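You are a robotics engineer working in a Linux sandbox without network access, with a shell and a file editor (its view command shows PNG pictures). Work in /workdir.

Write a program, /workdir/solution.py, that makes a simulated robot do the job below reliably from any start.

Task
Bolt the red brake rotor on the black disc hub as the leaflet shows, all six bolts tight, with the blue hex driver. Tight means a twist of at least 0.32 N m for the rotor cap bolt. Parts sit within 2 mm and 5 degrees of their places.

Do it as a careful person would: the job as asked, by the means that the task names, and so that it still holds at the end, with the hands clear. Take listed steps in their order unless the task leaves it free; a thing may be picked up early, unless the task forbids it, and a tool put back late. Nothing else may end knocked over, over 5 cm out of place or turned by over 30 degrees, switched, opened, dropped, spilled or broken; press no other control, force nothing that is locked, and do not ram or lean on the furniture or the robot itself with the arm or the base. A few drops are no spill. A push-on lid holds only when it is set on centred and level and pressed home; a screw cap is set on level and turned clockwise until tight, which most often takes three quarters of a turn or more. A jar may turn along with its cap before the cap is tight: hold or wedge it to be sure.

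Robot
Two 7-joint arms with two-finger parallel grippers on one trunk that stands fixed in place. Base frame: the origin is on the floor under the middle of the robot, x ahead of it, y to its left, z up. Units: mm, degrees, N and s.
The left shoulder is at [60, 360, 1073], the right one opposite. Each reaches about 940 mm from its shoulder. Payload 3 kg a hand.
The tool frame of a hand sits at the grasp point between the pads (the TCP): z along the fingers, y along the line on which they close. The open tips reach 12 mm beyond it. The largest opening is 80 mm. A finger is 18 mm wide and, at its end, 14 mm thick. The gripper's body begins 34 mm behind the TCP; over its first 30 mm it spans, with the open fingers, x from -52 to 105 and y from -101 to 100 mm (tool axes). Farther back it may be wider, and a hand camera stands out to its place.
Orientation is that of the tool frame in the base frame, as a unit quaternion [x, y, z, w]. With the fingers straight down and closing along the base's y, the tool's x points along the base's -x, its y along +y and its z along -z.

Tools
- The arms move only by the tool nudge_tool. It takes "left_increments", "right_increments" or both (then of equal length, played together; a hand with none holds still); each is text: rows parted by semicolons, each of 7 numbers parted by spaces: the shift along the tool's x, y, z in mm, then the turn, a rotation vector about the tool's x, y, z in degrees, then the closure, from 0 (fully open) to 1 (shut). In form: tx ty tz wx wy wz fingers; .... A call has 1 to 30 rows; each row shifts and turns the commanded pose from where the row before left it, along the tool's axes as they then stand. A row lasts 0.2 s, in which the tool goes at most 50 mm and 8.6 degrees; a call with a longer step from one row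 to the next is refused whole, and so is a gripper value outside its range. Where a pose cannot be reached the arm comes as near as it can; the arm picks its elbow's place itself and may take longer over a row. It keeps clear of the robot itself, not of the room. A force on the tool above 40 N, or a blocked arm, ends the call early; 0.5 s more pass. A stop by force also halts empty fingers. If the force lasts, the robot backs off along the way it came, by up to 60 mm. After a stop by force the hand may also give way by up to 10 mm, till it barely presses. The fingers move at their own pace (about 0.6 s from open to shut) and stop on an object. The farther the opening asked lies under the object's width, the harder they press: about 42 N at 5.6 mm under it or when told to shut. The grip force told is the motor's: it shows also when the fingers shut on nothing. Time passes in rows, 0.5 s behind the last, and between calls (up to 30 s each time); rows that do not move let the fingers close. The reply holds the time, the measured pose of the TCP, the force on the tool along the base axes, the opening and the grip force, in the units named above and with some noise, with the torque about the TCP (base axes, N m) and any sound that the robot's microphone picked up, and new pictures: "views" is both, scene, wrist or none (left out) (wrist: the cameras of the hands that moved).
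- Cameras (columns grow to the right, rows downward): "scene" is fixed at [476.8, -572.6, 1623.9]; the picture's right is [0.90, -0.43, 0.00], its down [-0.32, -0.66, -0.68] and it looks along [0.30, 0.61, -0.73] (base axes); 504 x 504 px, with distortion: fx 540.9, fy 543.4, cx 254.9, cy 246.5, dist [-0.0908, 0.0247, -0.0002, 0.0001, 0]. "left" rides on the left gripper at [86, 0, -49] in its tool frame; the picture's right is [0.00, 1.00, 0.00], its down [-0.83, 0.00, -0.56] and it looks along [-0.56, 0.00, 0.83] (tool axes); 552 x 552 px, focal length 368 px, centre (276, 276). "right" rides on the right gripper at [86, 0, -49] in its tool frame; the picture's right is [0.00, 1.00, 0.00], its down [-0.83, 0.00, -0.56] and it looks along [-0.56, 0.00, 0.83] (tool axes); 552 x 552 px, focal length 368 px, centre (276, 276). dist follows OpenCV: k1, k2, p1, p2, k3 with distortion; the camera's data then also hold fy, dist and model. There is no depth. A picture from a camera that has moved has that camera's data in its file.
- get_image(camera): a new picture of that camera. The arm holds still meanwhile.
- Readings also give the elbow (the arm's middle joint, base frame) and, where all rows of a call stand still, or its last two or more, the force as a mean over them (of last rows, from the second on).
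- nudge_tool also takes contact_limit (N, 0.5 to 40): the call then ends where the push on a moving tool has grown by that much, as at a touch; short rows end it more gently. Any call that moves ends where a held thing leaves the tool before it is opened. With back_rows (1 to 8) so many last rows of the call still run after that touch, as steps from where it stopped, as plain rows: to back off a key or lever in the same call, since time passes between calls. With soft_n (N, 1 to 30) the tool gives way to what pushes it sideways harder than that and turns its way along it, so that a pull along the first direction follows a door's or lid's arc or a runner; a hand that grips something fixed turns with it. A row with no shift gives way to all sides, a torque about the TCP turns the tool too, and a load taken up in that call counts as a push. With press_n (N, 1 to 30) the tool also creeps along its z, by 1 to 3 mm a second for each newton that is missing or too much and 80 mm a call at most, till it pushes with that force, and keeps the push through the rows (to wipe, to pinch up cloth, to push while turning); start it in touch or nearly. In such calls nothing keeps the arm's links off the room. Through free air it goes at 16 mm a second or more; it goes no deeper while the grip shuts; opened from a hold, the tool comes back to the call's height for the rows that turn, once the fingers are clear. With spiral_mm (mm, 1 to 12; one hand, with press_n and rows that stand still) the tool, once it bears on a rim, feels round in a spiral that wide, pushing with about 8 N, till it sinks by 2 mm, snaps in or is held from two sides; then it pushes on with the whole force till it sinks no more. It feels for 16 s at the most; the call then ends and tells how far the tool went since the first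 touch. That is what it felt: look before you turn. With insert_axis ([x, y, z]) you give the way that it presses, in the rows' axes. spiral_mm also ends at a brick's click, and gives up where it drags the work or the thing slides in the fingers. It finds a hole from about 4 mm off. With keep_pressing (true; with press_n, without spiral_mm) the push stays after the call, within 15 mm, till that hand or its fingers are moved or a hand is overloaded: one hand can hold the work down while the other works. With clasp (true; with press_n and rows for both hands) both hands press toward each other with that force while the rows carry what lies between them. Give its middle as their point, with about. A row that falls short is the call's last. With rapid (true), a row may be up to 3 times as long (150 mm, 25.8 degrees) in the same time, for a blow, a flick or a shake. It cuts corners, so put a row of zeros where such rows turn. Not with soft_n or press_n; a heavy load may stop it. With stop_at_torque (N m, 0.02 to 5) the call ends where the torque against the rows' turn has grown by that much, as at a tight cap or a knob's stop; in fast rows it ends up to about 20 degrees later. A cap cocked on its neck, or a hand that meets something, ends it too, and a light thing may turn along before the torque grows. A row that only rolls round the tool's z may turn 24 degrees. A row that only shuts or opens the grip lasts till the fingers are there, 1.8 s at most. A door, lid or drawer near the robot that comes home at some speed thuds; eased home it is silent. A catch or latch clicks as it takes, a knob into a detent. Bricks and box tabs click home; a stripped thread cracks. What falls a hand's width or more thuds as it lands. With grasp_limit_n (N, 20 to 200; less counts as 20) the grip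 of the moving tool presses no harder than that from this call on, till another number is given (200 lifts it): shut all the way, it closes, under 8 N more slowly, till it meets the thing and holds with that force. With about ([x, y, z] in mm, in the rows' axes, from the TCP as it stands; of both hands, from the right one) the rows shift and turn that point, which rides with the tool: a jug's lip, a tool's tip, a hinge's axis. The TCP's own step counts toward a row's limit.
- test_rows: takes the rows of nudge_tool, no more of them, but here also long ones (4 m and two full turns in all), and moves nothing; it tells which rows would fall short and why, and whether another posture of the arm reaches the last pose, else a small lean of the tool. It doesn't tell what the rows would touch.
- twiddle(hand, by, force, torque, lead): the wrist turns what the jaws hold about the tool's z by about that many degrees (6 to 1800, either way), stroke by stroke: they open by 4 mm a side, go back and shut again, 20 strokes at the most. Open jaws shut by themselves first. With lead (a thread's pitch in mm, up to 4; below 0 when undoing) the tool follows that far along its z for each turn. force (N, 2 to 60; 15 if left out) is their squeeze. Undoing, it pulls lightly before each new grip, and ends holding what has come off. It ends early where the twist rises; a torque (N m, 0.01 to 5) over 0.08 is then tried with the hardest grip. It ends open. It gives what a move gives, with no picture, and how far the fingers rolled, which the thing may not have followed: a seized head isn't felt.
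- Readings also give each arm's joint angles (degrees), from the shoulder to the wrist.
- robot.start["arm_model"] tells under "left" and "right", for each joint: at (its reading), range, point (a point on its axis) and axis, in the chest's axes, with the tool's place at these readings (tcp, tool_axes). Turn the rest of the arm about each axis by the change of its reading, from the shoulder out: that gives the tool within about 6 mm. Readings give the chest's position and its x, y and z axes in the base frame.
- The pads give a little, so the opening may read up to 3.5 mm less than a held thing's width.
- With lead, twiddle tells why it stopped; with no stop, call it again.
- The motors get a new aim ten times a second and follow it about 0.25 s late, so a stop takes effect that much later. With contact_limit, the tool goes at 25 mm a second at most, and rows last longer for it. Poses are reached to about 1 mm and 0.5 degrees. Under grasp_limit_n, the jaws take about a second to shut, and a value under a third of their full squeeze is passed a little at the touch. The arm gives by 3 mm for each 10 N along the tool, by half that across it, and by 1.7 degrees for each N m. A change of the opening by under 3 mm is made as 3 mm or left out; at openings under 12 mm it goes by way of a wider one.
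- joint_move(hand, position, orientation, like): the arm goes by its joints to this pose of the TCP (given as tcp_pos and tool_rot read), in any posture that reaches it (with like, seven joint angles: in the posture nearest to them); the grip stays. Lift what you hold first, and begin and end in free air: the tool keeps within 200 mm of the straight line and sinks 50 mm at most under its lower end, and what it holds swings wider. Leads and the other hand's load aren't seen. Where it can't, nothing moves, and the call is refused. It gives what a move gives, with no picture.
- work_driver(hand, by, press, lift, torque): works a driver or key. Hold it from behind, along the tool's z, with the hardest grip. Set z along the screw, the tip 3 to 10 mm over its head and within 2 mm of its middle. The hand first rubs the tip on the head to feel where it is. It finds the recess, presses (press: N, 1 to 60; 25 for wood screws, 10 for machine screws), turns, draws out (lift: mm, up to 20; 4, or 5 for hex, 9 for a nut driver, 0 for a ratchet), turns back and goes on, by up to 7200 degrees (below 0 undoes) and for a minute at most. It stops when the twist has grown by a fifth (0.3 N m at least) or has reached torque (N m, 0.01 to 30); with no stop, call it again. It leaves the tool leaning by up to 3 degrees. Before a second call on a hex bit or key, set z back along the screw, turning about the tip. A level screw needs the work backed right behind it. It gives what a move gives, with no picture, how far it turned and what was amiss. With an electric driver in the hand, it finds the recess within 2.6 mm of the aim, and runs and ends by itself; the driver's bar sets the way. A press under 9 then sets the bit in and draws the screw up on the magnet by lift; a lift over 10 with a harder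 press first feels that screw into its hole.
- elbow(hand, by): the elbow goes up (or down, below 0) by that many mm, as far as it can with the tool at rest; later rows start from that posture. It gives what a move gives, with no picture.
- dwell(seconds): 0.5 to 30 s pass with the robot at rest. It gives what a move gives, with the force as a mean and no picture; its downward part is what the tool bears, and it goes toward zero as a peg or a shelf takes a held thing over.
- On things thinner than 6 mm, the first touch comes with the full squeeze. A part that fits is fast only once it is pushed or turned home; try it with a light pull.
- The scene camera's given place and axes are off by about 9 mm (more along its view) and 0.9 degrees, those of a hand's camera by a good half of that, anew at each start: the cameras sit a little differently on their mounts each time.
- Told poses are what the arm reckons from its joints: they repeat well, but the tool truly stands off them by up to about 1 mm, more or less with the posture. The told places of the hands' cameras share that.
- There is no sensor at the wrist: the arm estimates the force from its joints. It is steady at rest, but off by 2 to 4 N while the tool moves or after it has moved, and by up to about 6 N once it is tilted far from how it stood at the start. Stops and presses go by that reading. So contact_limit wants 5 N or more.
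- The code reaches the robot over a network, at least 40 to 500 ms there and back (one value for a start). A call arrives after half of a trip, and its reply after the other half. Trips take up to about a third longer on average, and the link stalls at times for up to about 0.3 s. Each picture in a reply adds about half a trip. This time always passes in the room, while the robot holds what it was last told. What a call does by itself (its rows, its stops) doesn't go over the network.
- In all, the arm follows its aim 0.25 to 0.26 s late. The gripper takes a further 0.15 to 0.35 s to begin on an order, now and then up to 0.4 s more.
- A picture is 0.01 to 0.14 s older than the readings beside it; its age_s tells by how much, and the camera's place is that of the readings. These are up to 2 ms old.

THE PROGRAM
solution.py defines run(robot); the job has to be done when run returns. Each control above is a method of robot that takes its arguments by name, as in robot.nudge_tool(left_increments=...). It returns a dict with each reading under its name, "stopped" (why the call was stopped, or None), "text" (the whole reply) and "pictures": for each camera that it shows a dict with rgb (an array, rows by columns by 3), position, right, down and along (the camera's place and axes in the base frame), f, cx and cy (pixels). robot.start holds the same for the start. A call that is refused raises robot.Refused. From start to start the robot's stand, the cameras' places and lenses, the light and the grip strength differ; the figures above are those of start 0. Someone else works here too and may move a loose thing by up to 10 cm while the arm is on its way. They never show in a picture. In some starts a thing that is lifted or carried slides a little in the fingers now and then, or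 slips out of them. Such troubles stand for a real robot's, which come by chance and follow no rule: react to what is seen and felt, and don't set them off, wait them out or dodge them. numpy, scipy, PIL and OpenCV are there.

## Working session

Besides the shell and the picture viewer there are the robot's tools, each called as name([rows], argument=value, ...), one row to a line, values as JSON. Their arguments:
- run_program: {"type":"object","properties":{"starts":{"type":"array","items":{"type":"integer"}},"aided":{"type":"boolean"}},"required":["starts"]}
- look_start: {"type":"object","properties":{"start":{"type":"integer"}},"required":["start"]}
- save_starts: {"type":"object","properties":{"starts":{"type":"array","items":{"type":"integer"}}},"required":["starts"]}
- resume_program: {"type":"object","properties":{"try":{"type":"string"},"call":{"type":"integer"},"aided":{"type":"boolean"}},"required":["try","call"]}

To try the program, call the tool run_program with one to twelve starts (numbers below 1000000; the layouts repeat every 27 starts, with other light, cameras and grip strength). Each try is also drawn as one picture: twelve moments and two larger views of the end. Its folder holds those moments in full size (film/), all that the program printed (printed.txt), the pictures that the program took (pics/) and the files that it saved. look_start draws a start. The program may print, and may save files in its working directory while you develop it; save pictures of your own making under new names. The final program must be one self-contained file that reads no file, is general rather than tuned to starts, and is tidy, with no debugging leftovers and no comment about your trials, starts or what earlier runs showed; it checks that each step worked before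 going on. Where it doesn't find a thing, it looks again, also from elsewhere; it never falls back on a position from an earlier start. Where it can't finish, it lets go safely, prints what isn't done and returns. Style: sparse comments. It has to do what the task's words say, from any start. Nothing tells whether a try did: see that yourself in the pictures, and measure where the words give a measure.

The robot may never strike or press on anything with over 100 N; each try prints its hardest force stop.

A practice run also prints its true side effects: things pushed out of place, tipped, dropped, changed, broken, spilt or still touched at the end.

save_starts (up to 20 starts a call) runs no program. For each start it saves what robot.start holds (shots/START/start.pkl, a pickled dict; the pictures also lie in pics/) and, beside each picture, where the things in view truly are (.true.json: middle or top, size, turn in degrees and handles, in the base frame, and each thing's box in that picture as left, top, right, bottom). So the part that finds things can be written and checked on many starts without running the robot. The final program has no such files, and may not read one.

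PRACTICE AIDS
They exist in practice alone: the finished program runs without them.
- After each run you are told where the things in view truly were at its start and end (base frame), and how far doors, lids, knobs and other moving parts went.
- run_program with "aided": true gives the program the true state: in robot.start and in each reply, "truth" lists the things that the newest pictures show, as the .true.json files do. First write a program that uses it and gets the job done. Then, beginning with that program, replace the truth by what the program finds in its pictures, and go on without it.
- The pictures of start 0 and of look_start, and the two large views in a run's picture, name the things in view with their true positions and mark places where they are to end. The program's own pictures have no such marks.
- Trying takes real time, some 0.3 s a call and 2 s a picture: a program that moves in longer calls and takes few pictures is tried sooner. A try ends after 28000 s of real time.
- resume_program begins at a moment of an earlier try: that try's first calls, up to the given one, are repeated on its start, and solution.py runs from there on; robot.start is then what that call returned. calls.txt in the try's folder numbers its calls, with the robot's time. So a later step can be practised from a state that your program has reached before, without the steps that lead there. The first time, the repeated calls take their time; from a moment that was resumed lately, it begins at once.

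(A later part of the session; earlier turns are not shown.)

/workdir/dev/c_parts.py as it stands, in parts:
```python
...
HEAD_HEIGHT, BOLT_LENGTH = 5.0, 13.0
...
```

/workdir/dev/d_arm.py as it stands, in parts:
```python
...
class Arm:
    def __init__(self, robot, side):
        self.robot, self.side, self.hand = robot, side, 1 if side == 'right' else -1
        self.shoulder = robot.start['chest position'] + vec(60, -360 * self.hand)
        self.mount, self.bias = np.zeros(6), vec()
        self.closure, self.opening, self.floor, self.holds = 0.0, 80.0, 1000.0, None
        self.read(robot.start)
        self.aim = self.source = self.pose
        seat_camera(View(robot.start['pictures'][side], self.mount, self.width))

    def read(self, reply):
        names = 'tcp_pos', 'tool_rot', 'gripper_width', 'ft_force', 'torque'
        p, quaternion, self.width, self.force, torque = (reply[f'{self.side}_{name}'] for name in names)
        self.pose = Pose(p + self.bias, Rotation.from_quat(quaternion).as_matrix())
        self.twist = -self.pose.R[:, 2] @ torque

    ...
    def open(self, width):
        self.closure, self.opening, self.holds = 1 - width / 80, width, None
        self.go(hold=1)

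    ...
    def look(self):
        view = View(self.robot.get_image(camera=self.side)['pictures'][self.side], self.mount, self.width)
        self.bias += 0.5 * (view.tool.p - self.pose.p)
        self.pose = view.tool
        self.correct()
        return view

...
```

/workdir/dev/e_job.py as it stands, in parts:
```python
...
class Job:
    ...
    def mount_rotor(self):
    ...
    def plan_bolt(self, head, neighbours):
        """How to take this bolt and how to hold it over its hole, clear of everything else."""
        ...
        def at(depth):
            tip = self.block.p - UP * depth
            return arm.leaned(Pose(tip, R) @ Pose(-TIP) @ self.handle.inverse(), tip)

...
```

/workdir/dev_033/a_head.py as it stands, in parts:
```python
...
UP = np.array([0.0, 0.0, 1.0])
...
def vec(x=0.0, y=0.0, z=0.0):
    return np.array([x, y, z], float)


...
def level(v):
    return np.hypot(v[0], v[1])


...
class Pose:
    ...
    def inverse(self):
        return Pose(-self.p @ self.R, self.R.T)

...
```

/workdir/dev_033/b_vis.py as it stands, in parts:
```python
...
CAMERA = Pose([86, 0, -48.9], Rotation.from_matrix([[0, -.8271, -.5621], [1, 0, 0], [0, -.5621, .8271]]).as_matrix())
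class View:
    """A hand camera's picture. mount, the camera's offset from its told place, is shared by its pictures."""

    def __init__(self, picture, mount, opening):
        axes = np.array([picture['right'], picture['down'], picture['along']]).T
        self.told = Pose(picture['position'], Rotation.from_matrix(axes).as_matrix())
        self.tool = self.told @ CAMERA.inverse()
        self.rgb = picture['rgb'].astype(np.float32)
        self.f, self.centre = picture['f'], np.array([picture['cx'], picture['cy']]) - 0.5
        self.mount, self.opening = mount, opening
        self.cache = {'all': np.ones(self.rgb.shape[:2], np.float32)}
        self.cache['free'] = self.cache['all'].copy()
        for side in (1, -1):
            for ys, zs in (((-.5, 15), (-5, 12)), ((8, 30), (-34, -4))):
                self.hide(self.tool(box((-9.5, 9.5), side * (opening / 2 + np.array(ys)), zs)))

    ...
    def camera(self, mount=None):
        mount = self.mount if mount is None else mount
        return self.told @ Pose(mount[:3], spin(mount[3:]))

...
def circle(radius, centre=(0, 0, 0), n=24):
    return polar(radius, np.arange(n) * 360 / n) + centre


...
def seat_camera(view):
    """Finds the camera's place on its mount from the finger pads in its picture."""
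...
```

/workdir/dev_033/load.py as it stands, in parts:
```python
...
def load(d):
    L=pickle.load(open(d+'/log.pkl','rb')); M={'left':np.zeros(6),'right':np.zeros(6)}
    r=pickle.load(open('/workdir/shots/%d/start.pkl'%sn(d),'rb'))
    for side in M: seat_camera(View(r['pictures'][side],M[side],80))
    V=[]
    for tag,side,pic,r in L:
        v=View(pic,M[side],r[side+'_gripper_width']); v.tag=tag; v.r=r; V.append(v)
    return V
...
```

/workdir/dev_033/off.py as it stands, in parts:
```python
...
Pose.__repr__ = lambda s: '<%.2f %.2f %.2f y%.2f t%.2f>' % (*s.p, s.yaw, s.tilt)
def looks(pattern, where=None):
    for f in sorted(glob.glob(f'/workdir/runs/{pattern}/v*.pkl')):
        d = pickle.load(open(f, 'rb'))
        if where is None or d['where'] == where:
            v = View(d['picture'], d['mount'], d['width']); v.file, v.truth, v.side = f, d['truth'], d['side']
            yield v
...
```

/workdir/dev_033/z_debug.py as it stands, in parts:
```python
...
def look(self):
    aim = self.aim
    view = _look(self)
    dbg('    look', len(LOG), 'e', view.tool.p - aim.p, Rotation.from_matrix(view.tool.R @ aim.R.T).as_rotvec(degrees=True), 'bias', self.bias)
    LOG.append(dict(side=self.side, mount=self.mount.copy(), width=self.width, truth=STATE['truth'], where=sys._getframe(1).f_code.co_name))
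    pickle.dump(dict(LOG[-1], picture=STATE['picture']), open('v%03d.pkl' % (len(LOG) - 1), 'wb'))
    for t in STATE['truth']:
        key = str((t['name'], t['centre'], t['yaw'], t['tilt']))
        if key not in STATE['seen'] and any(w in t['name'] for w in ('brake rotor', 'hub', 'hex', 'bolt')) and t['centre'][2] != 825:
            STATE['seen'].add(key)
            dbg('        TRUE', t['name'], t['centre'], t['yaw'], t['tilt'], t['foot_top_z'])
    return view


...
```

```bash
cd /workdir; cat > dev/t43.py <<'E'
exec(open('/workdir/dev/off.py').read())
import os
for s in sorted(map(int, os.listdir('/workdir/shots'))):
    st = pickle.load(open(f'/workdir/shots/{s}/start.pkl','rb'))
    out = []
    for side in ('left','right'):
        tool = Pose(st[side+'_tcp_pos'], Rotation.from_quat(st[side+'_tool_rot']).as_matrix())
        v = View(st['pictures'][side], np.zeros(6), 80)
        c = tool.inverse() @ v.told
        seat_camera(v)
        out.append('%s %s f%.0f m %s' % (c.p, Rotation.from_matrix(CAMERA.R.T @ c.R).as_rotvec(degrees=True), v.f, v.mount))
    print(s, *out, sep=' | ')
E
python3 dev/t43.py; cat shots/143/pics/000_left.json; python3 -c "
import pickle; s=pickle.load(open('/workdir/shots/143/start.pkl','rb')); print(s.keys()); print(s['text'] if 'text' in s else '')"
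```

```text
0 | [ 86.5    0.39 -48.6 ] [ 0.   -0.07  0.06] f368 m [ 1.47  0.7  -0.29 -0.   -0.   -0.  ] | [ 86.1  -0.9 -48.9] [ 0.05 -0.04  0.06] f368 m [-1.03  1.33 -0.84 -0.    0.    0.  ]
1 | [ 86.3   -0.6  -48.43] [-0.07  0.05 -0.01] f368 m [ 2.77 -2.56 -2.72 -0.   -0.   -0.  ] | [ 85.5   -0.1  -49.13] [-0.08  0.02 -0.01] f368 m [ 3.12 -1.41  0.78 -0.    0.    0.  ]
2 | [ 85.7  -0.7 -48.7] [-0.05  0.04 -0.01] f368 m [-0.61 -0.44 -7.56  0.    0.    0.  ] | [ 85.1    0.43 -49.3 ] [ 0.    0.06 -0.05] f368 m [ 0.52 -4.38 -9.31  0.    0.    0.  ]
3 | [ 85.9   1.  -48.7] [ 0.09 -0.   -0.04] f368 m [ 2.45 -0.78  6.35 -0.    0.    0.  ] | [ 86.9   -0.1  -49.03] [ 0.06  0.   -0.02] f368 m [-5.67  0.95  4.99 -0.    0.    0.  ]
4 | [ 86.2  -0.5 -48.9] [ 0.07 -0.03  0.04] f368 m [-3.17 -2.42 -1.94 -0.   -0.    0.  ] | [ 85.3    0.2  -48.93] [ 0.02 -0.01  0.07] f368 m [-1.01 -1.08  8.91  0.    0.    0.  ]
5 | [ 85.1  -0.8 -48.3] [-0.01 -0.01 -0.  ] f368 m [-2.77 -0.2   2.29 -0.   -0.   -0.  ] | [ 85.6   0.7 -49.1] [0.05 0.03 0.01] f368 m [ 1.9   0.58  8.96  0.   -0.   -0.  ]
6 | [ 84.9   0.6 -48.9] [ 0.08 -0.11  0.09] f368 m [ 0.56  2.22  8.14 -0.    0.    0.  ] | [ 86.7   0.6 -48.7] [ 0.01 -0.05  0.12] f368 m [ 6.11 -0.71  7.34 -0.    0.    0.  ]
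7 | [ 86.6    0.58 -48.43] [-0.08 -0.06  0.05] f368 m [-1.97 -0.47  5.72  0.    0.   -0.  ] | [ 85.1  -0.7 -47.6] [-0.02 -0.06 -0.02] f368 m [  3.52  -3.13 -11.55  -0.     0.     0.  ]
8 | [ 86.7   0.3 -48.8] [-0.01 -0.04 -0.  ] f368 m [-7.02 -1.63 -8.01 -0.   -0.   -0.  ] | [ 84.2  -0.9 -46.6] [ 0.01  0.   -0.01] f368 m [ -1.1    1.6  -11.75  -0.    -0.    -0.  ]
9 | [ 85.   -0.3 -48.7] [-0.02 -0.01 -0.  ] f368 m [-4.73  3.93 -6.05 -0.   -0.   -0.  ] | [ 89.8    1.12 -46.8 ] [-0.07 -0.03 -0.01] f368 m [ 6.76  5.32  6.9  -0.   -0.   -0.  ]
10 | [ 85.8    0.43 -49.  ] [ 0.06  0.13 -0.09] f368 m [ 2.3  -6.14  1.6   0.   -0.   -0.  ] | [ 86.7   -0.12 -49.13] [ 0.07  0.14 -0.09] f368 m [ 2.36 -5.93  4.53  0.   -0.   -0.  ]
11 | [ 85.    -0.43 -48.8 ] [-0.03 -0.06 -0.1 ] f368 m [ 1.89 -1.79 -1.79 -0.   -0.   -0.  ] | [ 86.     0.7  -49.17] [ 0.08 -0.01 -0.16] f368 m [0.49 2.26 6.13 0.   0.   0.  ]
12 | [ 85.3   -0.07 -48.7 ] [-0.02 -0.06 -0.13] f368 m [ 4.86  2.64  6.65 -0.   -0.   -0.  ] | [ 86.3   0.5 -49.2] [ 0.04 -0.06 -0.06] f368 m [ 3.35 -8.19  9.2   0.    0.    0.  ]
13 | [ 86.7   -0.87 -48.7 ] [-0.06  0.02 -0.02] f368 m [ 4.52 -2.27  9.51  0.    0.    0.  ] | [ 85.3  -0.2 -49. ] [-0.06  0.    0.06] f368 m [-0.68  2.72  1.53 -0.    0.    0.  ]
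14 | [ 86.   -0.7 -48.7] [-0.01 -0.    0.01] f368 m [ 1.36 -1.22  1.15  0.   -0.   -0.  ] | [ 85.01   0.33 -49.04] [ 0.08  0.01 -0.03] f368 m [-5.29 -0.82 -6.77 -0.   -0.   -0.  ]
15 | [ 85.6   -0.47 -48.7 ] [ 0.05 -0.05  0.03] f368 m [ 2.13 -2.34  1.1  -0.   -0.    0.  ] | [ 85.3    0.27 -49.13] [ 0.   -0.07  0.04] f368 m [ 4.93  2.77  3.92 -0.   -0.   -0.  ]
16 | [ 86.3  -0.7 -48.9] [-0.01  0.07  0.  ] f368 m [-0.81 -5.62 -2.94  0.    0.    0.  ] | [ 85.     0.33 -49.1 ] [ 0.    0.06 -0.04] f368 m [-6.89 -4.42 10.17  0.   -0.   -0.  ]
17 | [ 85.7  -0.8 -48.5] [0.02 0.01 0.07] f368 m [-0.    1.08 -3.12 -0.   -0.   -0.  ] | [ 85.2   0.7 -49. ] [0.07 0.01 0.03] f368 m [-2.09  0.23 -0.79  0.   -0.   -0.  ]
18 | [ 86.7   -0.77 -48.7 ] [ 0.13  0.09 -0.04] f368 m [-1.9   3.14  5.81 -0.   -0.   -0.  ] | [ 85.1  -0.3 -48.6] [ 0.14  0.02 -0.01] f368 m [-4.68  5.42 -1.17 -0.   -0.   -0.  ]
19 | [ 86.3    0.83 -48.67] [ 0.05 -0.03 -0.06] f368 m [ 0.41 -0.24 -5.57 -0.   -0.   -0.  ] | [ 86.5  -0.6 -49.1] [ 0.03 -0.06 -0.  ] f368 m [ 0.83 -2.74  1.34  0.   -0.   -0.  ]
20 | [ 86.7  -0.1 -48.5] [ 0.   -0.02  0.11] f368 m [-0.23 -0.25 -2.53 -0.    0.    0.  ] | [ 85.8   -0.53 -49.  ] [-0.07 -0.04  0.08] f368 m [-2.73 -3.09 -0.03  0.   -0.   -0.  ]
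21 | [ 86.1  -0.9 -48.8] [ 0.07 -0.02  0.03] f368 m [-5.23  0.8  13.9   0.   -0.   -0.  ] | [ 85.    0.4 -49. ] [ 0.05 -0.04  0.03] f368 m [ 1.    4.34  0.01 -0.    0.    0.  ]
22 | [ 86.   -1.1 -48.8] [-0.03 -0.06  0.08] f368 m [ 1.44  1.4  -2.17 -0.    0.    0.  ] | [ 85.2    0.53 -48.9 ] [-0.   -0.04  0.  ] f368 m [ 4.1  -1.16 -1.79  0.   -0.   -0.  ]
23 | [ 86.6    0.73 -48.6 ] [-0.06  0.04 -0.04] f368 m [-1.12  4.85  4.55  0.    0.    0.  ] | [ 86.4  -0.7 -49.1] [-0.13 -0.01 -0.02] f368 m [-5.89 -1.83 -0.7   0.    0.    0.  ]
24 | [ 86.3  -0.9 -48.8] [-0.07 -0.1   0.04] f368 m [ 0.26 -1.06  3.9  -0.    0.    0.  ] | [ 85.2   0.3 -48.8] [-0.04 -0.09 -0.05] f368 m [-0.48 -2.55  5.45  0.    0.    0.  ]
25 | [ 85.7   -0.57 -48.67] [-0.03 -0.08 -0.06] f368 m [-3.51 -1.17 -3.37 -0.   -0.    0.  ] | [ 84.2    0.5  -47.83] [-0.11 -0.11 -0.01] f368 m [ -1.64  -0.5  -11.1   -0.     0.     0.  ]
26 | [ 85.   -0.3 -48.4] [-0.07 -0.05  0.07] f368 m [ 5.58 -0.51  8.83  0.   -0.   -0.  ] | [ 85.7   0.9 -48.9] [-0.05 -0.07  0.05] f368 m [-3.09 -1.55 -9.53 -0.    0.    0.  ]
120 | [ 85.7   1.  -48.8] [ 0.01 -0.02 -0.06] f368 m [ 2.25 -6.   -5.61  0.   -0.   -0.  ] | [ 87.1  -0.2 -48.8] [ 0.05 -0.03 -0.09] f368 m [-4.41  1.51 -5.05 -0.    0.    0.  ]
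121 | [ 86.4   0.1 -48.9] [0.02 0.06 0.02] f368 m [ 1.76 -0.14  5.09 -0.   -0.   -0.  ] | [ 85.5  -0.6 -49. ] [-0.04  0.06  0.03] f368 m [  0.15   1.73 -10.86  -0.    -0.    -0.  ]
122 | [ 85.3    0.6  -48.83] [-0.14  0.06  0.06] f368 m [ 2.28  0.45 -7.02 -0.   -0.   -0.  ] | [ 87.    0.5 -49.1] [-0.07  0.03  0.01] f368 m [-1.22 -2.2  -8.21 -0.    0.    0.  ]
123 | [ 85.8   -0.73 -48.5 ] [-0.    0.01  0.  ] f368 m [-2.57  1.88  4.12 -0.   -0.   -0.  ] | [ 85.2    0.   -49.07] [-0.    0.04 -0.  ] f368 m [-4.51 -4.15  1.67  0.   -0.   -0.  ]
124 | [ 85.    -0.37 -48.7 ] [-0.13  0.07 -0.07] f368 m [ 0.89 -4.6  12.54  0.   -0.   -0.  ] | [ 86.19   1.12 -48.9 ] [-0.14 -0.02  0.07] f368 m [ 1.81 -1.04  0.98 -0.    0.    0.  ]
125 | [ 86.5    0.47 -48.57] [-0.12 -0.02  0.07] f368 m [-0.08 -0.06  8.99  0.   -0.   -0.  ] | [ 86.3   -0.63 -48.97] [-0.16 -0.09  0.1 ] f368 m [-3.83 -4.81  7.93  0.   -0.    0.  ]
126 | [ 86.   -0.7 -48.8] [-0.06 -0.    0.05] f368 m [-4.15  5.24 -0.83 -0.   -0.   -0.  ] | [ 85.2   0.5 -49. ] [-0.02 -0.04  0.06] f368 m [ 4.17 -3.11 -0.69 -0.    0.    0.  ]
127 | [ 86.5   -0.8  -48.87] [-0.1   0.01 -0.09] f368 m [-1.12 -2.16 -7.6  -0.   -0.   -0.  ] | [ 85.2   -0.07 -48.93] [-0.09 -0.07 -0.09] f368 m [-2.91  1.57  9.56  0.   -0.   -0.  ]
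128 | [ 85.2   -0.03 -48.9 ] [-0.09 -0.08  0.08] f368 m [ 2.57  3.06 -0.94 -0.   -0.   -0.  ] | [ 86.2    0.87 -48.9 ] [-0.06 -0.07  0.1 ] f368 m [ 0.35 -2.39 -6.2  -0.   -0.   -0.  ]
129 | [ 86.9   -0.6  -48.63] [-0.09  0.09 -0.  ] f368 m [-0.64 -1.29 -1.01  0.   -0.   -0.  ] | [ 86.7  -0.6 -48.1] [-0.03  0.08  0.01] f368 m [-5.27  5.73  5.22 -0.   -0.   -0.  ]
130 | [ 85.7   -0.71 -47.93] [-0.11 -0.05  0.1 ] f368 m [ -0.06  -0.68 -10.85   0.     0.     0.  ] | [ 85.     0.13 -49.  ] [-0.06  0.01  0.03] f368 m [-4.69 -5.57  5.8   0.   -0.   -0.  ]
131 | [ 85.3    0.9  -48.67] [ 0.09 -0.07  0.05] f368 m [ 1.55 -3.56  0.03 -0.   -0.   -0.  ] | [ 86.9   0.3 -49.2] [ 0.07 -0.01  0.05] f368 m [-2.6  -0.52 -0.55 -0.    0.    0.  ]
140 | [ 86.5   1.  -48.4] [-0.   -0.    0.05] f368 m [-4.47 -3.19 -7.13 -0.   -0.   -0.  ] | [ 86.51  -0.58 -48.95] [ 0.09 -0.06  0.07] f368 m [ 2.19 -0.84  6.32  0.   -0.   -0.  ]
141 | [ 85.5   -0.43 -48.73] [-0.1  -0.01  0.12] f368 m [ 3.02  2.45  9.43 -0.    0.    0.  ] | [ 85.5   0.8 -49. ] [-0.09 -0.    0.08] f368 m [ 2.21  0.72  5.92  0.   -0.   -0.  ]
142 | [ 85.2   0.5 -48.7] [-0.01  0.05  0.09] f368 m [-5.01 -7.79 -6.55 -0.    0.    0.  ] | [ 86.5   0.5 -48.8] [-0.05  0.05  0.05] f368 m [-1.04 -3.97 -3.83  0.   -0.   -0.  ]
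143 | [ 81.2   0.8 -40.8] [-0.07 -0.05 -0.08] f368 m [ -1.87  -1.33 -11.14   0.    -0.    -0.  ] | [ 86.4   -0.68 -48.93] [-0.07 -0.07 -0.19] f368 m [ 3.82 -2.54 -7.01 -0.    0.    0.  ]
144 | [ 86.39  -0.5  -48.88] [-0.04 -0.04  0.03] f368 m [ 2.49  0.23 -0.11 -0.   -0.   -0.  ] | [ 85.4  -0.4 -49.2] [ 0.01 -0.03  0.01] f368 m [ 2.94 -2.43 -4.49  0.    0.   -0.  ]
145 | [ 87.1   -0.1  -48.93] [-0.04  0.01 -0.08] f368 m [-1.78 -2.54 -1.21 -0.   -0.   -0.  ] | [ 85.5   -0.53 -49.17] [ 0.02 -0.04 -0.11] f368 m [ 2.76 -0.96  9.27  0.    0.    0.  ]
146 | [ 85.4  -0.2 -48.6] [-0.    0.03 -0.01] f368 m [ 2.99 -5.48  5.69  0.   -0.   -0.  ] | [ 85.9    0.83 -48.8 ] [ 0.07  0.03 -0.05] f368 m [-0.68 -0.04 11.18 -0.   -0.   -0.  ]
147 | [ 85.8  -0.6 -49.2] [-0.06 -0.07  0.04] f368 m [ 0.86 -3.33 -2.25 -0.    0.    0.  ] | [ 85.3   0.5 -49. ] [-0.03 -0.09  0.04] f368 m [-0.61  0.04 -1.67  0.   -0.   -0.  ]
{"position": [469.1, 241.8, 1217.0], "right": [-0.0007, 1.0, -0.0014], "down": [0.8264, 0.0013, 0.563], "along": [0.563, -0.0009, -0.8264], "f": 367.5, "cx": 276.0, "cy": 276.0, "age_s": 0.03}dict_keys(['stopped', 'text', 'time', 'left_tcp_pos', 'left_tool_rot', 'left_ft_force', 'left_torque', 'left_gripper_width', 'left_grasp_force', 'left_joint angles', 'left_elbow', 'right_tcp_pos', 'right_tool_rot', 'right_ft_force', 'right_torque', 'right_gripper_width', 'right_grasp_force', 'right_joint angles', 'right_elbow', 'chest position', 'chest axes', 'pictures', 'arm_model'])
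time: 0.0
left_tcp_pos: [550.3, 241.0, 1176.2]
left_tool_rot: [0.0, 1.0, 0.0, 0.0]
left_ft_force: [0.0, 0.0, 0.0]
left_torque: [0.0, 0.0, 0.0]
left_gripper_width: 79.9
left_grasp_force: 0.0
left_joint angles: [7.4, -10.5, 5.7, 114.8, 1.1, 75.6, 12.8]
left_elbow: [82.1, 349.0, 1399.1]
right_tcp_pos: [520.9, -268.8, 1103.8]
right_tool_rot: [0.001, 1.0, 0.002, -0.001]
right_ft_force: [0.0, 0.0, 0.0]
right_torque: [0.0, 0.0, 0.0]
right_gripper_width: 79.9
right_grasp_force: 0.0
right_joint angles: [6.1, -14.7, 4.7, 129.8, 1.5, 64.9, 10.0]
right_elbow: [58.3, -352.8, 1399.9]
chest position: [-0.1, -0.1, 1072.8]
chest axes: [[1.0, -0.0002, 0.0], [0.0002, 1.0, 0.0], [0.0, 0.0, 1.0]]
```

```bash
cd /workdir; for r in 033_start124 033_start129 033_start130 033_start131; do echo == $r; grep " look " runs/$r/trace.txt | awk '{x=$0; sub(/.*bias/,"",x); printf "%s:%s ", $2, x} END {print ""}' | tr -s ' ' | cut -c1-2500; done
```

```text
== 033_start124
9.1: [ 0.5 -0.04 0.04] 11.9: [ 0.74 -0.12 0.14] 15.3: [ 0.95 -0.17 0.07] 19.9: [ 0.92 -0.27 0.03] 26.2: [-0.34 0.44 0.17] 28.8: [-0.3 0.6 0.27] 32.2: [-0.21 0.86 0.44] 37.0: [-0.16 0.88 0.42] 41.0: [-0.1 1. 0.36] 44.6: [-0.19 0.89 0.19] 47.8: [-0.04 0.86 0.25] 50.6: [-0.09 0.77 0.31] 53.3: [-0.28 0.83 0.37] 56.4: [-0.36 0.87 0.3 ] 60.9: [-0.27 0.89 0.4 ] 104.3: [ 0.88 -0.11 0.01] 107.5: [ 1.07 -0.23 -0.11] 112.3: [ 0.97 -0.22 -0.01] 123.3: [ 0.86 -0.14 -0.02] 128.3: [ 1.12 -0.2 0.05] 142.9: [ 1.04 -0.27 0.09] 146.1: [ 1.11 -0.24 0.03] 153.3: [-0.09 0.83 0.37] 156.0: [-0.08 1.03 0.46] 159.3: [-0.06 0.86 0.5 ] 164.7: [-0.07 0.67 0.32] 168.3: [-0.06 0.82 0.13] 177.2: [-0.02 0.76 0.26] 192.9: [-0.08 0.63 0.25] 208.0: [-0.12 0.71 0.26] 213.4: [0.06 0.76 0.33] 232.9: [0.07 0.78 0.26] 247.1: [-0.05 0.74 0.18] 257.1: [-0.06 0.96 0.3 ] 272.6: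 [-0.09 0.86 0.35] 285.0: [-0.19 0.93 0.31] 291.6: [-0.1 0.84 0.24] 300.4: [-0.11 0.94 -0.01] 308.4: [ 0.06 0.81 -0.09] 427.2: [-0.11 0.99 -0.02] 537.8: [-0.09 0.81 -0.13] 648.3: [-0.13 0.87 0.2 ] 673.2: [-0.13 0.79 0.21] 690.2: [-0.05 1.02 0.08] 704.5: [0. 0.97 0.2 ] 708.9: [-0.14 0.9 0.12] 724.1: [-0.13 0.86 0.05] 737.3: [-0.24 0.95 -0.03] 741.7: [-0.24 0.83 0.09] 763.5: [-0.14 0.72 0.23] 766.1: [-0.15 0.66 0.26] 769.5: [-0.07 0.83 0.21] 774.9: [-0.03 0.81 0.2 ] 778.5: [-0.13 0.98 0.22] 785.6: [-0.21 0.79 0.15] 788.1: [-0.31 0.9 0.34] 791.5: [-0.07 1.05 0.27] 796.3: [-0.12 1.13 0.27] 800.1: [-0.11 1.15 0.38] 803.8: [-0.16 1.03 0.14] 807.0: [-0.07 0.82 0.16] 812.5: [-0.11 0.85 0.19] 829.0: [-0.11 0.77 0.25] 840.0: [-0.12 0.81 0.14] 846.5: [-0.17 0.86 0.25] 855.7: [-0.16 0.93 0.09] 863.7: [-0.1 0.94 0.08] 973.4: [-0.09 0.88 0.22] 1090.6: [-0.12 0.91 0.26] 1194.9: [-0.25 0.87 0.36] 1216.2: [-0.23 0.8 0.15] 1220.2: [-0.18 0.75 0. ] 1224.2: [-0.19 0.67 0. ] 
== 033_start129
10.6: [-0.26 -0.16 0.03] 13.3: [-0.49 -0.14 0.07] 16.5: [-0.62 -0.18 -0.02] 21.0: [-0.65 -0.37 -0.09] 27.4: [-0.58 -0.5 -0.31] 29.8: [-0.41 -0.78 -0.63] 33.1: [-0.41 -0.31 -0.74] 37.8: [-0.05 -0.93 -0.79] 41.6: [-0.21 -0.7 -0.73] 45.2: [ 0.05 -1.27 -0.52] 48.3: [-0.11 -1.06 -0.5 ] 51.1: [-0.24 -1.05 -0.7 ] 53.6: [-0.34 -0.83 -0.85] 56.8: [-0.13 -1.1 -0.81] 61.1: [ 0.04 -0.81 -1.06] 105.0: [-0.62 -0.11 -0.01] 108.1: [-0.63 -0.19 -0.06] 112.8: [-0.6 -0.33 -0.18] 123.2: [-0.55 -0.18 -0.16] 126.4: [-0.77 -0.27 -0.09] 139.9: [-0.67 -0.34 -0.01] 143.1: [-0.82 -0.41 -0.14] 150.2: [-0.18 -0.87 -0.84] 152.7: [ 0.01 -1.04 -1.01] 156.0: [-0.23 -0.67 -0.96] 161.3: [ 0.61 -1.01 -0.73] 164.8: [ 1.29 -0.4 -0.81] 173.3: [ 0.41 -0.74 -0.73] 188.7: [ 0.52 -1.32 -0.71] 200.6: [ 0.6 -1.54 -0.56] 205.4: [ 1.02 -1.3 -0.61] 221.1: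 [ 1.42 -0.72 -0.51] 233.4: [ 1.61 -0.21 -0.77] 243.2: [ 0.5 -0.15 -0.59] 258.6: [ 0.17 0.06 -0.82] 269.7: [-0.12 0.15 -0.73] 276.1: [ 0.17 -0.62 -0.63] 284.9: [ 0.32 -0.97 -0.5 ] 292.4: [ 1.08 -0.35 -0.74] 401.8: [ 1.38 -0.03 -0.85] 524.3: [ 1.53 0.14 -0.72] 632.8: [ 0.96 -0.83 -0.5 ] 657.1: [ 0.33 -0.34 -0.62] 674.9: [ 0.39 -1.09 -0.59] 686.8: [ 0.42 -1.37 -0.54] 691.0: [ 0.75 -1.54 -0.42] 706.2: [ 1.21 -1.33 -0.52] 717.0: [ 1.31 -1.16 -0.65] 721.4: [ 1.09 -1.38 -0.53] 738.1: [ 1.41 -0.62 -0.58] 751.3: [ 1.53 -0.29 -0.71] 757.5: [ 1.23 -1.04 -0.67] 766.1: [ 0.93 -1.38 -0.72] 773.8: [ 1.23 -0.54 -0.86] 885.6: [ 1.6 -0.28 -0.87] 1000.8: [ 1.57 0.02 -0.7 ] 1107.7: [ 1.1 -0.76 -0.64] 1128.7: [ 0.08 -0.65 -0.71] 1132.5: [ 0.52 -1.18 -0.61] 1136.4: [ 1.13 -0.8 -0.61] 
== 033_start130
9.0: [ 0.26 -0.39 -0.45] 11.6: [ 0.37 -0.81 -0.69] 15.0: [ 0.27 -0.72 -0.75] 19.6: [-0.05 -0.99 -0.71] 26.0: [ 0.47 -0.03 0.17] 28.5: [0.62 0.12 0.13] 31.9: [0.72 0.11 0.12] 36.8: [0.75 0.09 0.12] 40.6: [0.76 0.05 0.17] 44.3: [0.87 0.14 0.23] 47.5: [0.91 0.05 0.19] 50.6: [ 1.01 -0.02 0.28] 53.2: [0.97 0.15 0.35] 56.4: [1.05 0.19 0.24] 64.0: [ 0.23 -0.92 -0.9 ] 67.2: [ 0. -1.17 -0.97] 72.0: [ 0.07 -1.37 -0.98] 83.7: [-0.25 -1.24 -0.95] 87.0: [-0.29 -1.2 -0.99] 100.6: [ 0.14 -1.25 -0.82] 103.8: [ 0.02 -1.5 -0.82] 111.4: [0.99 0.05 0.2 ] 114.1: [0.91 0.07 0.2 ] 117.5: [0.98 0.11 0.22] 123.0: [1.05 0.43 0.23] 126.8: [0.68 0.3 0.19] 135.6: [0.75 0.28 0.11] 151.0: [0.86 0.36 0.17] 161.9: [0.92 0.3 0.2 ] 167.4: [0.79 0.25 0.23] 187.1: [0.82 0.2 0.14] 197.9: [0.66 0.27 0.06] 207.4: [0.7 0.33 0.09] 222.7: [0.66 0.27 0.04] 236.9: [0.77 0.25 0.05] 243.6: [ 0.92 0.32 -0.1 ] 252.4: [1. 0.3 0.01] 259.8: [0.88 0.32 0.01] 371.4: [ 0.93 0.39 -0.09] 486.9: [ 0.88 0.41 -0.14] 592.0: [ 0.82 0.31 -0.19] 614.4: [0.92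 0.11 0.01] 630.9: [0.78 0.27 0.06] 641.7: [0.77 0.28 0.14] 647.5: [0.76 0.3 0.21] 665.4: [0.9 0.24 0.21] 679.0: [0.79 0.3 0.15] 685.1: [0.82 0.2 0.23] 699.9: [0.97 0.16 0.2 ] 711.7: [1.1 0.22 0.18] 716.8: [1.07 0.09 0.34] 725.8: [1.03 0.06 0.22] 733.5: [0.94 0.16 0.19] 845.6: [0.84 0.37 0.14] 953.5: [0.91 0.38 0.13] 1060.1: [1. 0.35 0.12] 1082.3: [1. 0.19 0.21] 1086.3: [0.94 0.23 0.12] 1090.3: [0.8 0.27 0.08] 
== 033_start131
9.6: [ 0.08 0.22 -0.02] 11.9: [ 0.37 0.39 -0.06] 14.8: [ 0.58 0.52 -0.16] 18.9: [ 0.62 0.53 -0.03] 25.5: [-0.5 0.16 -0.11] 27.5: [-0.65 0.13 -0.05] 30.4: [-0.73 0.27 0.13] 34.7: [-0.86 0.29 0.2 ] 37.9: [-0.8 0.32 0.15] 41.1: [-0.78 0.23 0.01] 43.8: [-0.87 0.15 0.13] 46.1: [-0.87 0.21 0.06] 48.2: [-1.06 0.17 0.13] 50.9: [-1.05 0.24 0.25] 54.7: [-0.97 0.11 0.18] 93.4: [ 0.73 0.52 -0.12] 96.8: [ 0.68 0.53 -0.03] 100.8: [ 0.53 0.65 -0.02] 110.0: [0.58 0.79 0.05] 112.8: [ 0.48 0.89 -0.09] 126.0: [ 0.51 0.83 -0.21] 128.7: [ 0.56 0.63 -0.18] 134.8: [-0.91 0.14 -0.08] 136.9: [-0.93 0.07 -0. ] 139.8: [-0.83 0.24 0.1 ] 144.7: [-0.88 0.31 0.11] 147.9: [-1. 0.34 0.09] 155.8: [-0.99 0.33 0.16] 169.3: [-0.91 0.29 0.2 ] 179.9: [-0.97 0.33 0.24] 184.6: [-1.02 0.12 0.23] 202.1: [-1.03 0.19 0.14] 212.6: [-1.01 0.32 0.29] 221.7: [-0.97 0.26 0.12] 235.3: [-0.87 0.27 0.07] 242.4: [-1.11 0.27 0.11] 253.7: [-1.01 0.31 0.04] 259.6: [-0.95 0.41 0.06] 267.5: [-0.88 0.39 0.07] 274.4: [-0.89 0.42 0.2 ] 377.9: [-0.98 0.48 0.12] 480.2: [-1.03 0.44 0.39] 581.6: [-1.08 0.32 0.39] 601.3: [-1.11 0.31 0.14] 616.3: [-0.84 0.39 0.12] 625.5: [-0.86 0.41 0.2 ] 629.3: [-0.87 0.39 0.16] 642.4: [-0.93 0.32 0.08] 654.6: [-0.98 0.36 0.15] 658.5: [-0.86 0.26 0.14] 673.3: [-1.02 0.27 0.12] 685.3: [-0.91 0.29 0.13] 690.9: [-0.85 0.28 0.26] 698.9: [-0.91 0.21 0.07] 705.8: [-1.06 0.36 0.18] 815.0: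 [-1.02 0.47 0.29] 912.2: [-1. 0.54 0.37] 1018.7: [-0.95 0.47 0.15] 1037.7: [-1.08 0.4 0.06] 1041.1: [-1. 0.42 0.16] 1044.6: [-0.95 0.42 0.35] 
```

```bash
cd /workdir; python3 - <<'E'
import re
def sub(f, a, b):
    s = open(f).read(); assert s.count(a) == 1, (f, a, s.count(a)); open(f, 'w').write(s.replace(a, b))
sub('dev/b_vis.py', '''    """A hand camera's picture. mount, the camera's offset from its told place, is shared by its pictures."""

    def __init__(self, picture, mount, opening):
        axes = np.array([picture['right'], picture['down'], picture['along']]).T
        self.told = Pose(picture['position'], Rotation.from_matrix(axes).as_matrix())
        self.tool = self.told @ CAMERA.inverse()
''', '''    """A hand camera's picture. mount, the camera's offset from its nominal place, is shared by its pictures."""

    def __init__(self, picture, tcp, mount, opening):
        axes = np.array([picture['right'], picture['down'], picture['along']]).T
        self.tool = Pose(tcp, Rotation.from_matrix(axes).as_matrix() @ CAMERA.R.T)
        self.nominal = self.tool @ CAMERA
''')
sub('dev/b_vis.py', 'return self.told @ Pose(mount[:3]', 'return self.nominal @ Pose(mount[:3]')
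sub('dev/d_arm.py', '''        self.mount, self.bias = np.zeros(6), vec()
        self.closure, self.opening, self.floor, self.holds = 0.0, 80.0, 1000.0, None
''', '''        self.closure, self.opening, self.floor, self.holds, self.mount = 0.0, 80.0, 1000.0, None, np.zeros(6)
''')
sub('dev/d_arm.py', "View(robot.start['pictures'][side], self.mount", "View(robot.start['pictures'][side], self.pose.p, self.mount")
sub('dev/d_arm.py', "Pose(p + self.bias, ", "Pose(p, ")
sub('dev/d_arm.py', '''        view = View(self.robot.get_image(camera=self.side)['pictures'][self.side], self.mount, self.width)
        self.bias += 0.5 * (view.tool.p - self.pose.p)
''', '''        reply = self.robot.get_image(camera=self.side)
        self.read(reply)
        view = View(reply['pictures'][self.side], self.pose.p, self.mount, self.width)
''')
sub('dev/z_debug.py', ", 'bias', self.bias)", ")")
sub('dev/z_debug.py', "LOG.append(dict(side=self.side, ", "LOG.append(dict(side=self.side, tcp=view.tool.p, ")
sub('dev/z_debug.py', "key = str((t['name'], t['centre'], t['yaw'], t['tilt']))", "key = str((t['name'], t['centre'], t.get('yaw'), t.get('tilt')))")
s = open('dev/z_debug.py').read().replace("t['yaw'], t['tilt'], t['foot_top_z']", "t.get('yaw'), t.get('tilt'), t.get('foot_top_z')"); open('dev/z_debug.py', 'w').write(s)
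sub('dev/off.py', "v = View(d['picture'], d['mount'], d['width']);", "v = View(d['picture'], d.get('tcp', told_tcp(d['picture'])), d['mount'], d['width']);")
sub('dev/off.py', "def looks(", '''def told_tcp(p):
    return (Pose(p['position'], np.array([p['right'], p['down'], p['along']]).T) @ CAMERA.inverse()).p
def dbg(*a):
    if VERBOSE: print(*a)
VERBOSE = False
def job_of(f):
    def rich(v):
        return Pose(*v[1:]) if isinstance(v, tuple) and v and isinstance(v[0], str) and v[0] == 'Pose' else {k: rich(x) for k, x in v.items()} if isinstance(v, dict) else v
    _, state = pickle.load(open(f, 'rb'))
    job = Job.__new__(Job)
    for side in ('left', 'right'):
        arm = Arm.__new__(Arm)
        vars(arm).update(rich(state.pop(side)), robot=None)
        setattr(job, side, arm)
    vars(job).update(rich(state))
    return job
def looks(''')
E
cat > dev/t44.py <<'E'
exec(open('/workdir/dev/off.py').read())
def dbg(*a):
    global last
    last = a
for f in sorted(glob.glob('/workdir/runs/03[3-7]*/state_*mount_rotor.pkl')):
    job = job_of(f); rack = job.at['rack']; out = []
    for k in range(6):
        job.heights = [10] * k
        slot, *others = sorted(job.slots, key=lambda slot: -level(rack(slot) - job.at['hub'].p))
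        head = rack(slot) + UP * HEAD_HEIGHT
        neighbours = np.reshape([rack(circle(4, other + UP * 3)) for other in others], (-1, 3))
        try:
            pick, place = job.plan_bolt(head, neighbours)
            out.append('%2d/%4.1f' % (last[1], last[3]))
        except Trouble:
            out.append('NONE   ')
        job.slots = others
    print(f[14:26], job.at['hub'].p.round(), rack.p.round(), 'r %.0f' % level(head - job.at['hub'].p), *out)
E
python3 dev/t44.py
```

```text
033_start123 [710.   7. 931.] [ 741. -198.  828.] r 139  0/44.8  0/37.2  0/34.5  0/38.9  0/16.0  0/ 8.0
033_start124 [660.  52. 930.] [ 691. -149.  826.] r 134  0/44.8  0/36.3  0/35.5  0/35.8  0/12.7  8/ 9.7
033_start125 [686.  19. 931.] [ 591. -150.  828.] r 138  0/44.8  0/37.3  0/28.6  0/19.7  0/15.2  8/13.7
033_start126 [700.  39. 930.] [ 641. -150.  827.] r 133  0/44.8  0/37.1  0/30.0  0/24.3  0/14.9  8/ 8.9
033_start127 [737. -32. 929.] [ 641. -202.  827.] r 138  0/44.8  0/36.5  0/28.5  0/18.5  0/14.1  8/13.4
033_start128 [711.   3. 930.] [ 740. -199.  827.] r 135  0/44.8  0/37.2  0/34.9  0/36.7  0/14.2  8/10.0
033_start129 [660.  52. 930.] [ 690. -150.  827.] r 135  0/44.8  0/37.4  0/35.2  0/36.1  0/14.1  8/10.0
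033_start130 [737. -30. 929.] [ 641. -200.  827.] r 138  0/44.8  0/37.1  0/28.6  0/19.5  0/15.1  8/13.6
033_start131 [707.   1. 930.] [ 739. -200.  826.] r 135  0/44.8  0/37.5  0/35.0  0/34.8  0/13.6  8/10.3
033_start132 [658.  50. 929.] [ 690. -151.  826.] r 135  0/44.8  0/37.2  0/34.4  0/34.6  0/13.6  8/10.0
033_start133 [713.   2. 931.] [ 741. -201.  827.] r 135  0/44.8  0/37.4  0/34.9  0/37.7  0/13.6  8/10.5
033_start134 [660.  50. 930.] [ 690. -151.  827.] r 135  0/44.8  0/37.3  0/35.1  0/35.7  0/13.9  8/ 9.9
034_start121 [699.  39. 930.] [ 641. -150.  827.] r 132  0/44.8  0/37.2  0/29.4  0/24.5  0/15.1  8/ 8.2
034_start123 [713.   3. 931.] [ 741. -199.  828.] r 135  0/44.8  0/37.6  0/34.8  0/37.2  0/14.1  8/ 9.7
034_start127 [736. -32. 929.] [ 641. -202.  827.] r 138  0/44.8  0/37.0  0/28.5  0/19.0  0/14.3  8/13.4
034_start129 [655.  53. 930.] [ 690. -149.  827.] r 137  0/44.8  0/37.5  0/35.2  0/35.5  0/15.1  8/12.6
034_start132 [659.  50. 929.] [ 689. -151.  826.] r 135  0/44.8  0/37.7  0/34.5  0/36.0  0/14.2  8/10.3
034_start133 [711.   2. 931.] [ 741. -201.  828.] r 136  0/44.8  0/37.1  0/34.9  0/37.4  0/14.5  8/11.3
035_start120 [683.  21. 930.] [ 588. -149.  827.] r 138  0/44.8  0/37.3  0/28.6  0/19.4  0/14.8  8/13.6
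035_start121 [702.  40. 930.] [ 641. -150.  828.] r 135  0/44.8  0/37.3  0/31.5  0/24.9  0/15.5  8/ 9.8
035_start123 [711.   5. 931.] [ 741. -199.  828.] r 137  0/44.8  0/37.2  0/34.9  0/38.3  0/15.2  8/12.0
035_start126 [699.  40. 930.] [ 641. -150.  827.] r 134  0/44.8  0/37.5  0/31.0  0/24.4  0/15.2  8/ 9.6
035_start129 [661.  52. 930.] [ 690. -149.  826.] r 135  0/44.8  0/37.1  0/35.1  0/36.5  0/13.7  8/10.3
035_start132 [659.  50. 929.] [ 689. -151.  826.] r 135  0/44.8  0/37.0  0/34.7  0/35.3  0/13.8  8/10.1
035_start133 [708.   1. 930.] [ 741. -201.  827.] r 135  0/44.8  0/37.3  0/34.9  0/35.0  0/14.1  8/11.0
036_start123 [712.   2. 931.] [ 741. -199.  828.] r 135  0/44.8  0/37.9  0/34.6  0/36.1  0/13.8  8/ 9.7
036_start127 [737. -32. 929.] [ 641. -202.  826.] r 138  0/44.8  0/36.9  0/28.5  0/18.8  0/14.1  8/13.4
036_start129 [660.  51. 930.] [ 690. -150.  827.] r 134  0/44.8  0/37.2  0/35.0  0/35.3  0/13.6  8/ 9.6
036_start132 [660.  50. 929.] [ 689. -151.  826.] r 135  0/44.8  0/37.4  0/34.3  0/36.2  0/13.4  8/10.2
036_start133 [709.  -2. 931.] [ 741. -201.  827.] r 133  0/44.8  0/36.9  0/34.6  0/32.5  0/12.8  8/ 8.7
037_start141 [656.  99. 930.] [691. -99. 828.] r 133  0/44.8  0/37.2  0/35.1  0/31.7  0/13.8  8/ 8.9
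037_start142 [684.  21. 930.] [ 589. -149.  828.] r 138  0/44.8  0/37.6  0/28.3  0/19.9  0/15.4  8/13.5
037_start145 [711.   2. 930.] [ 740. -200.  827.] r 135  0/44.8  0/37.4  0/34.6  0/36.0  0/13.7  8/ 9.8
037_start146 [658.  55. 930.] [ 689. -148.  827.] r 136  0/44.8  0/37.6  0/34.9  0/36.6  0/14.1  8/11.9
037_start147 [686.  20. 930.] [ 590. -150.  826.] r 138  0/44.8  0/37.3  0/28.8  0/19.3  0/14.7  8/13.9
```

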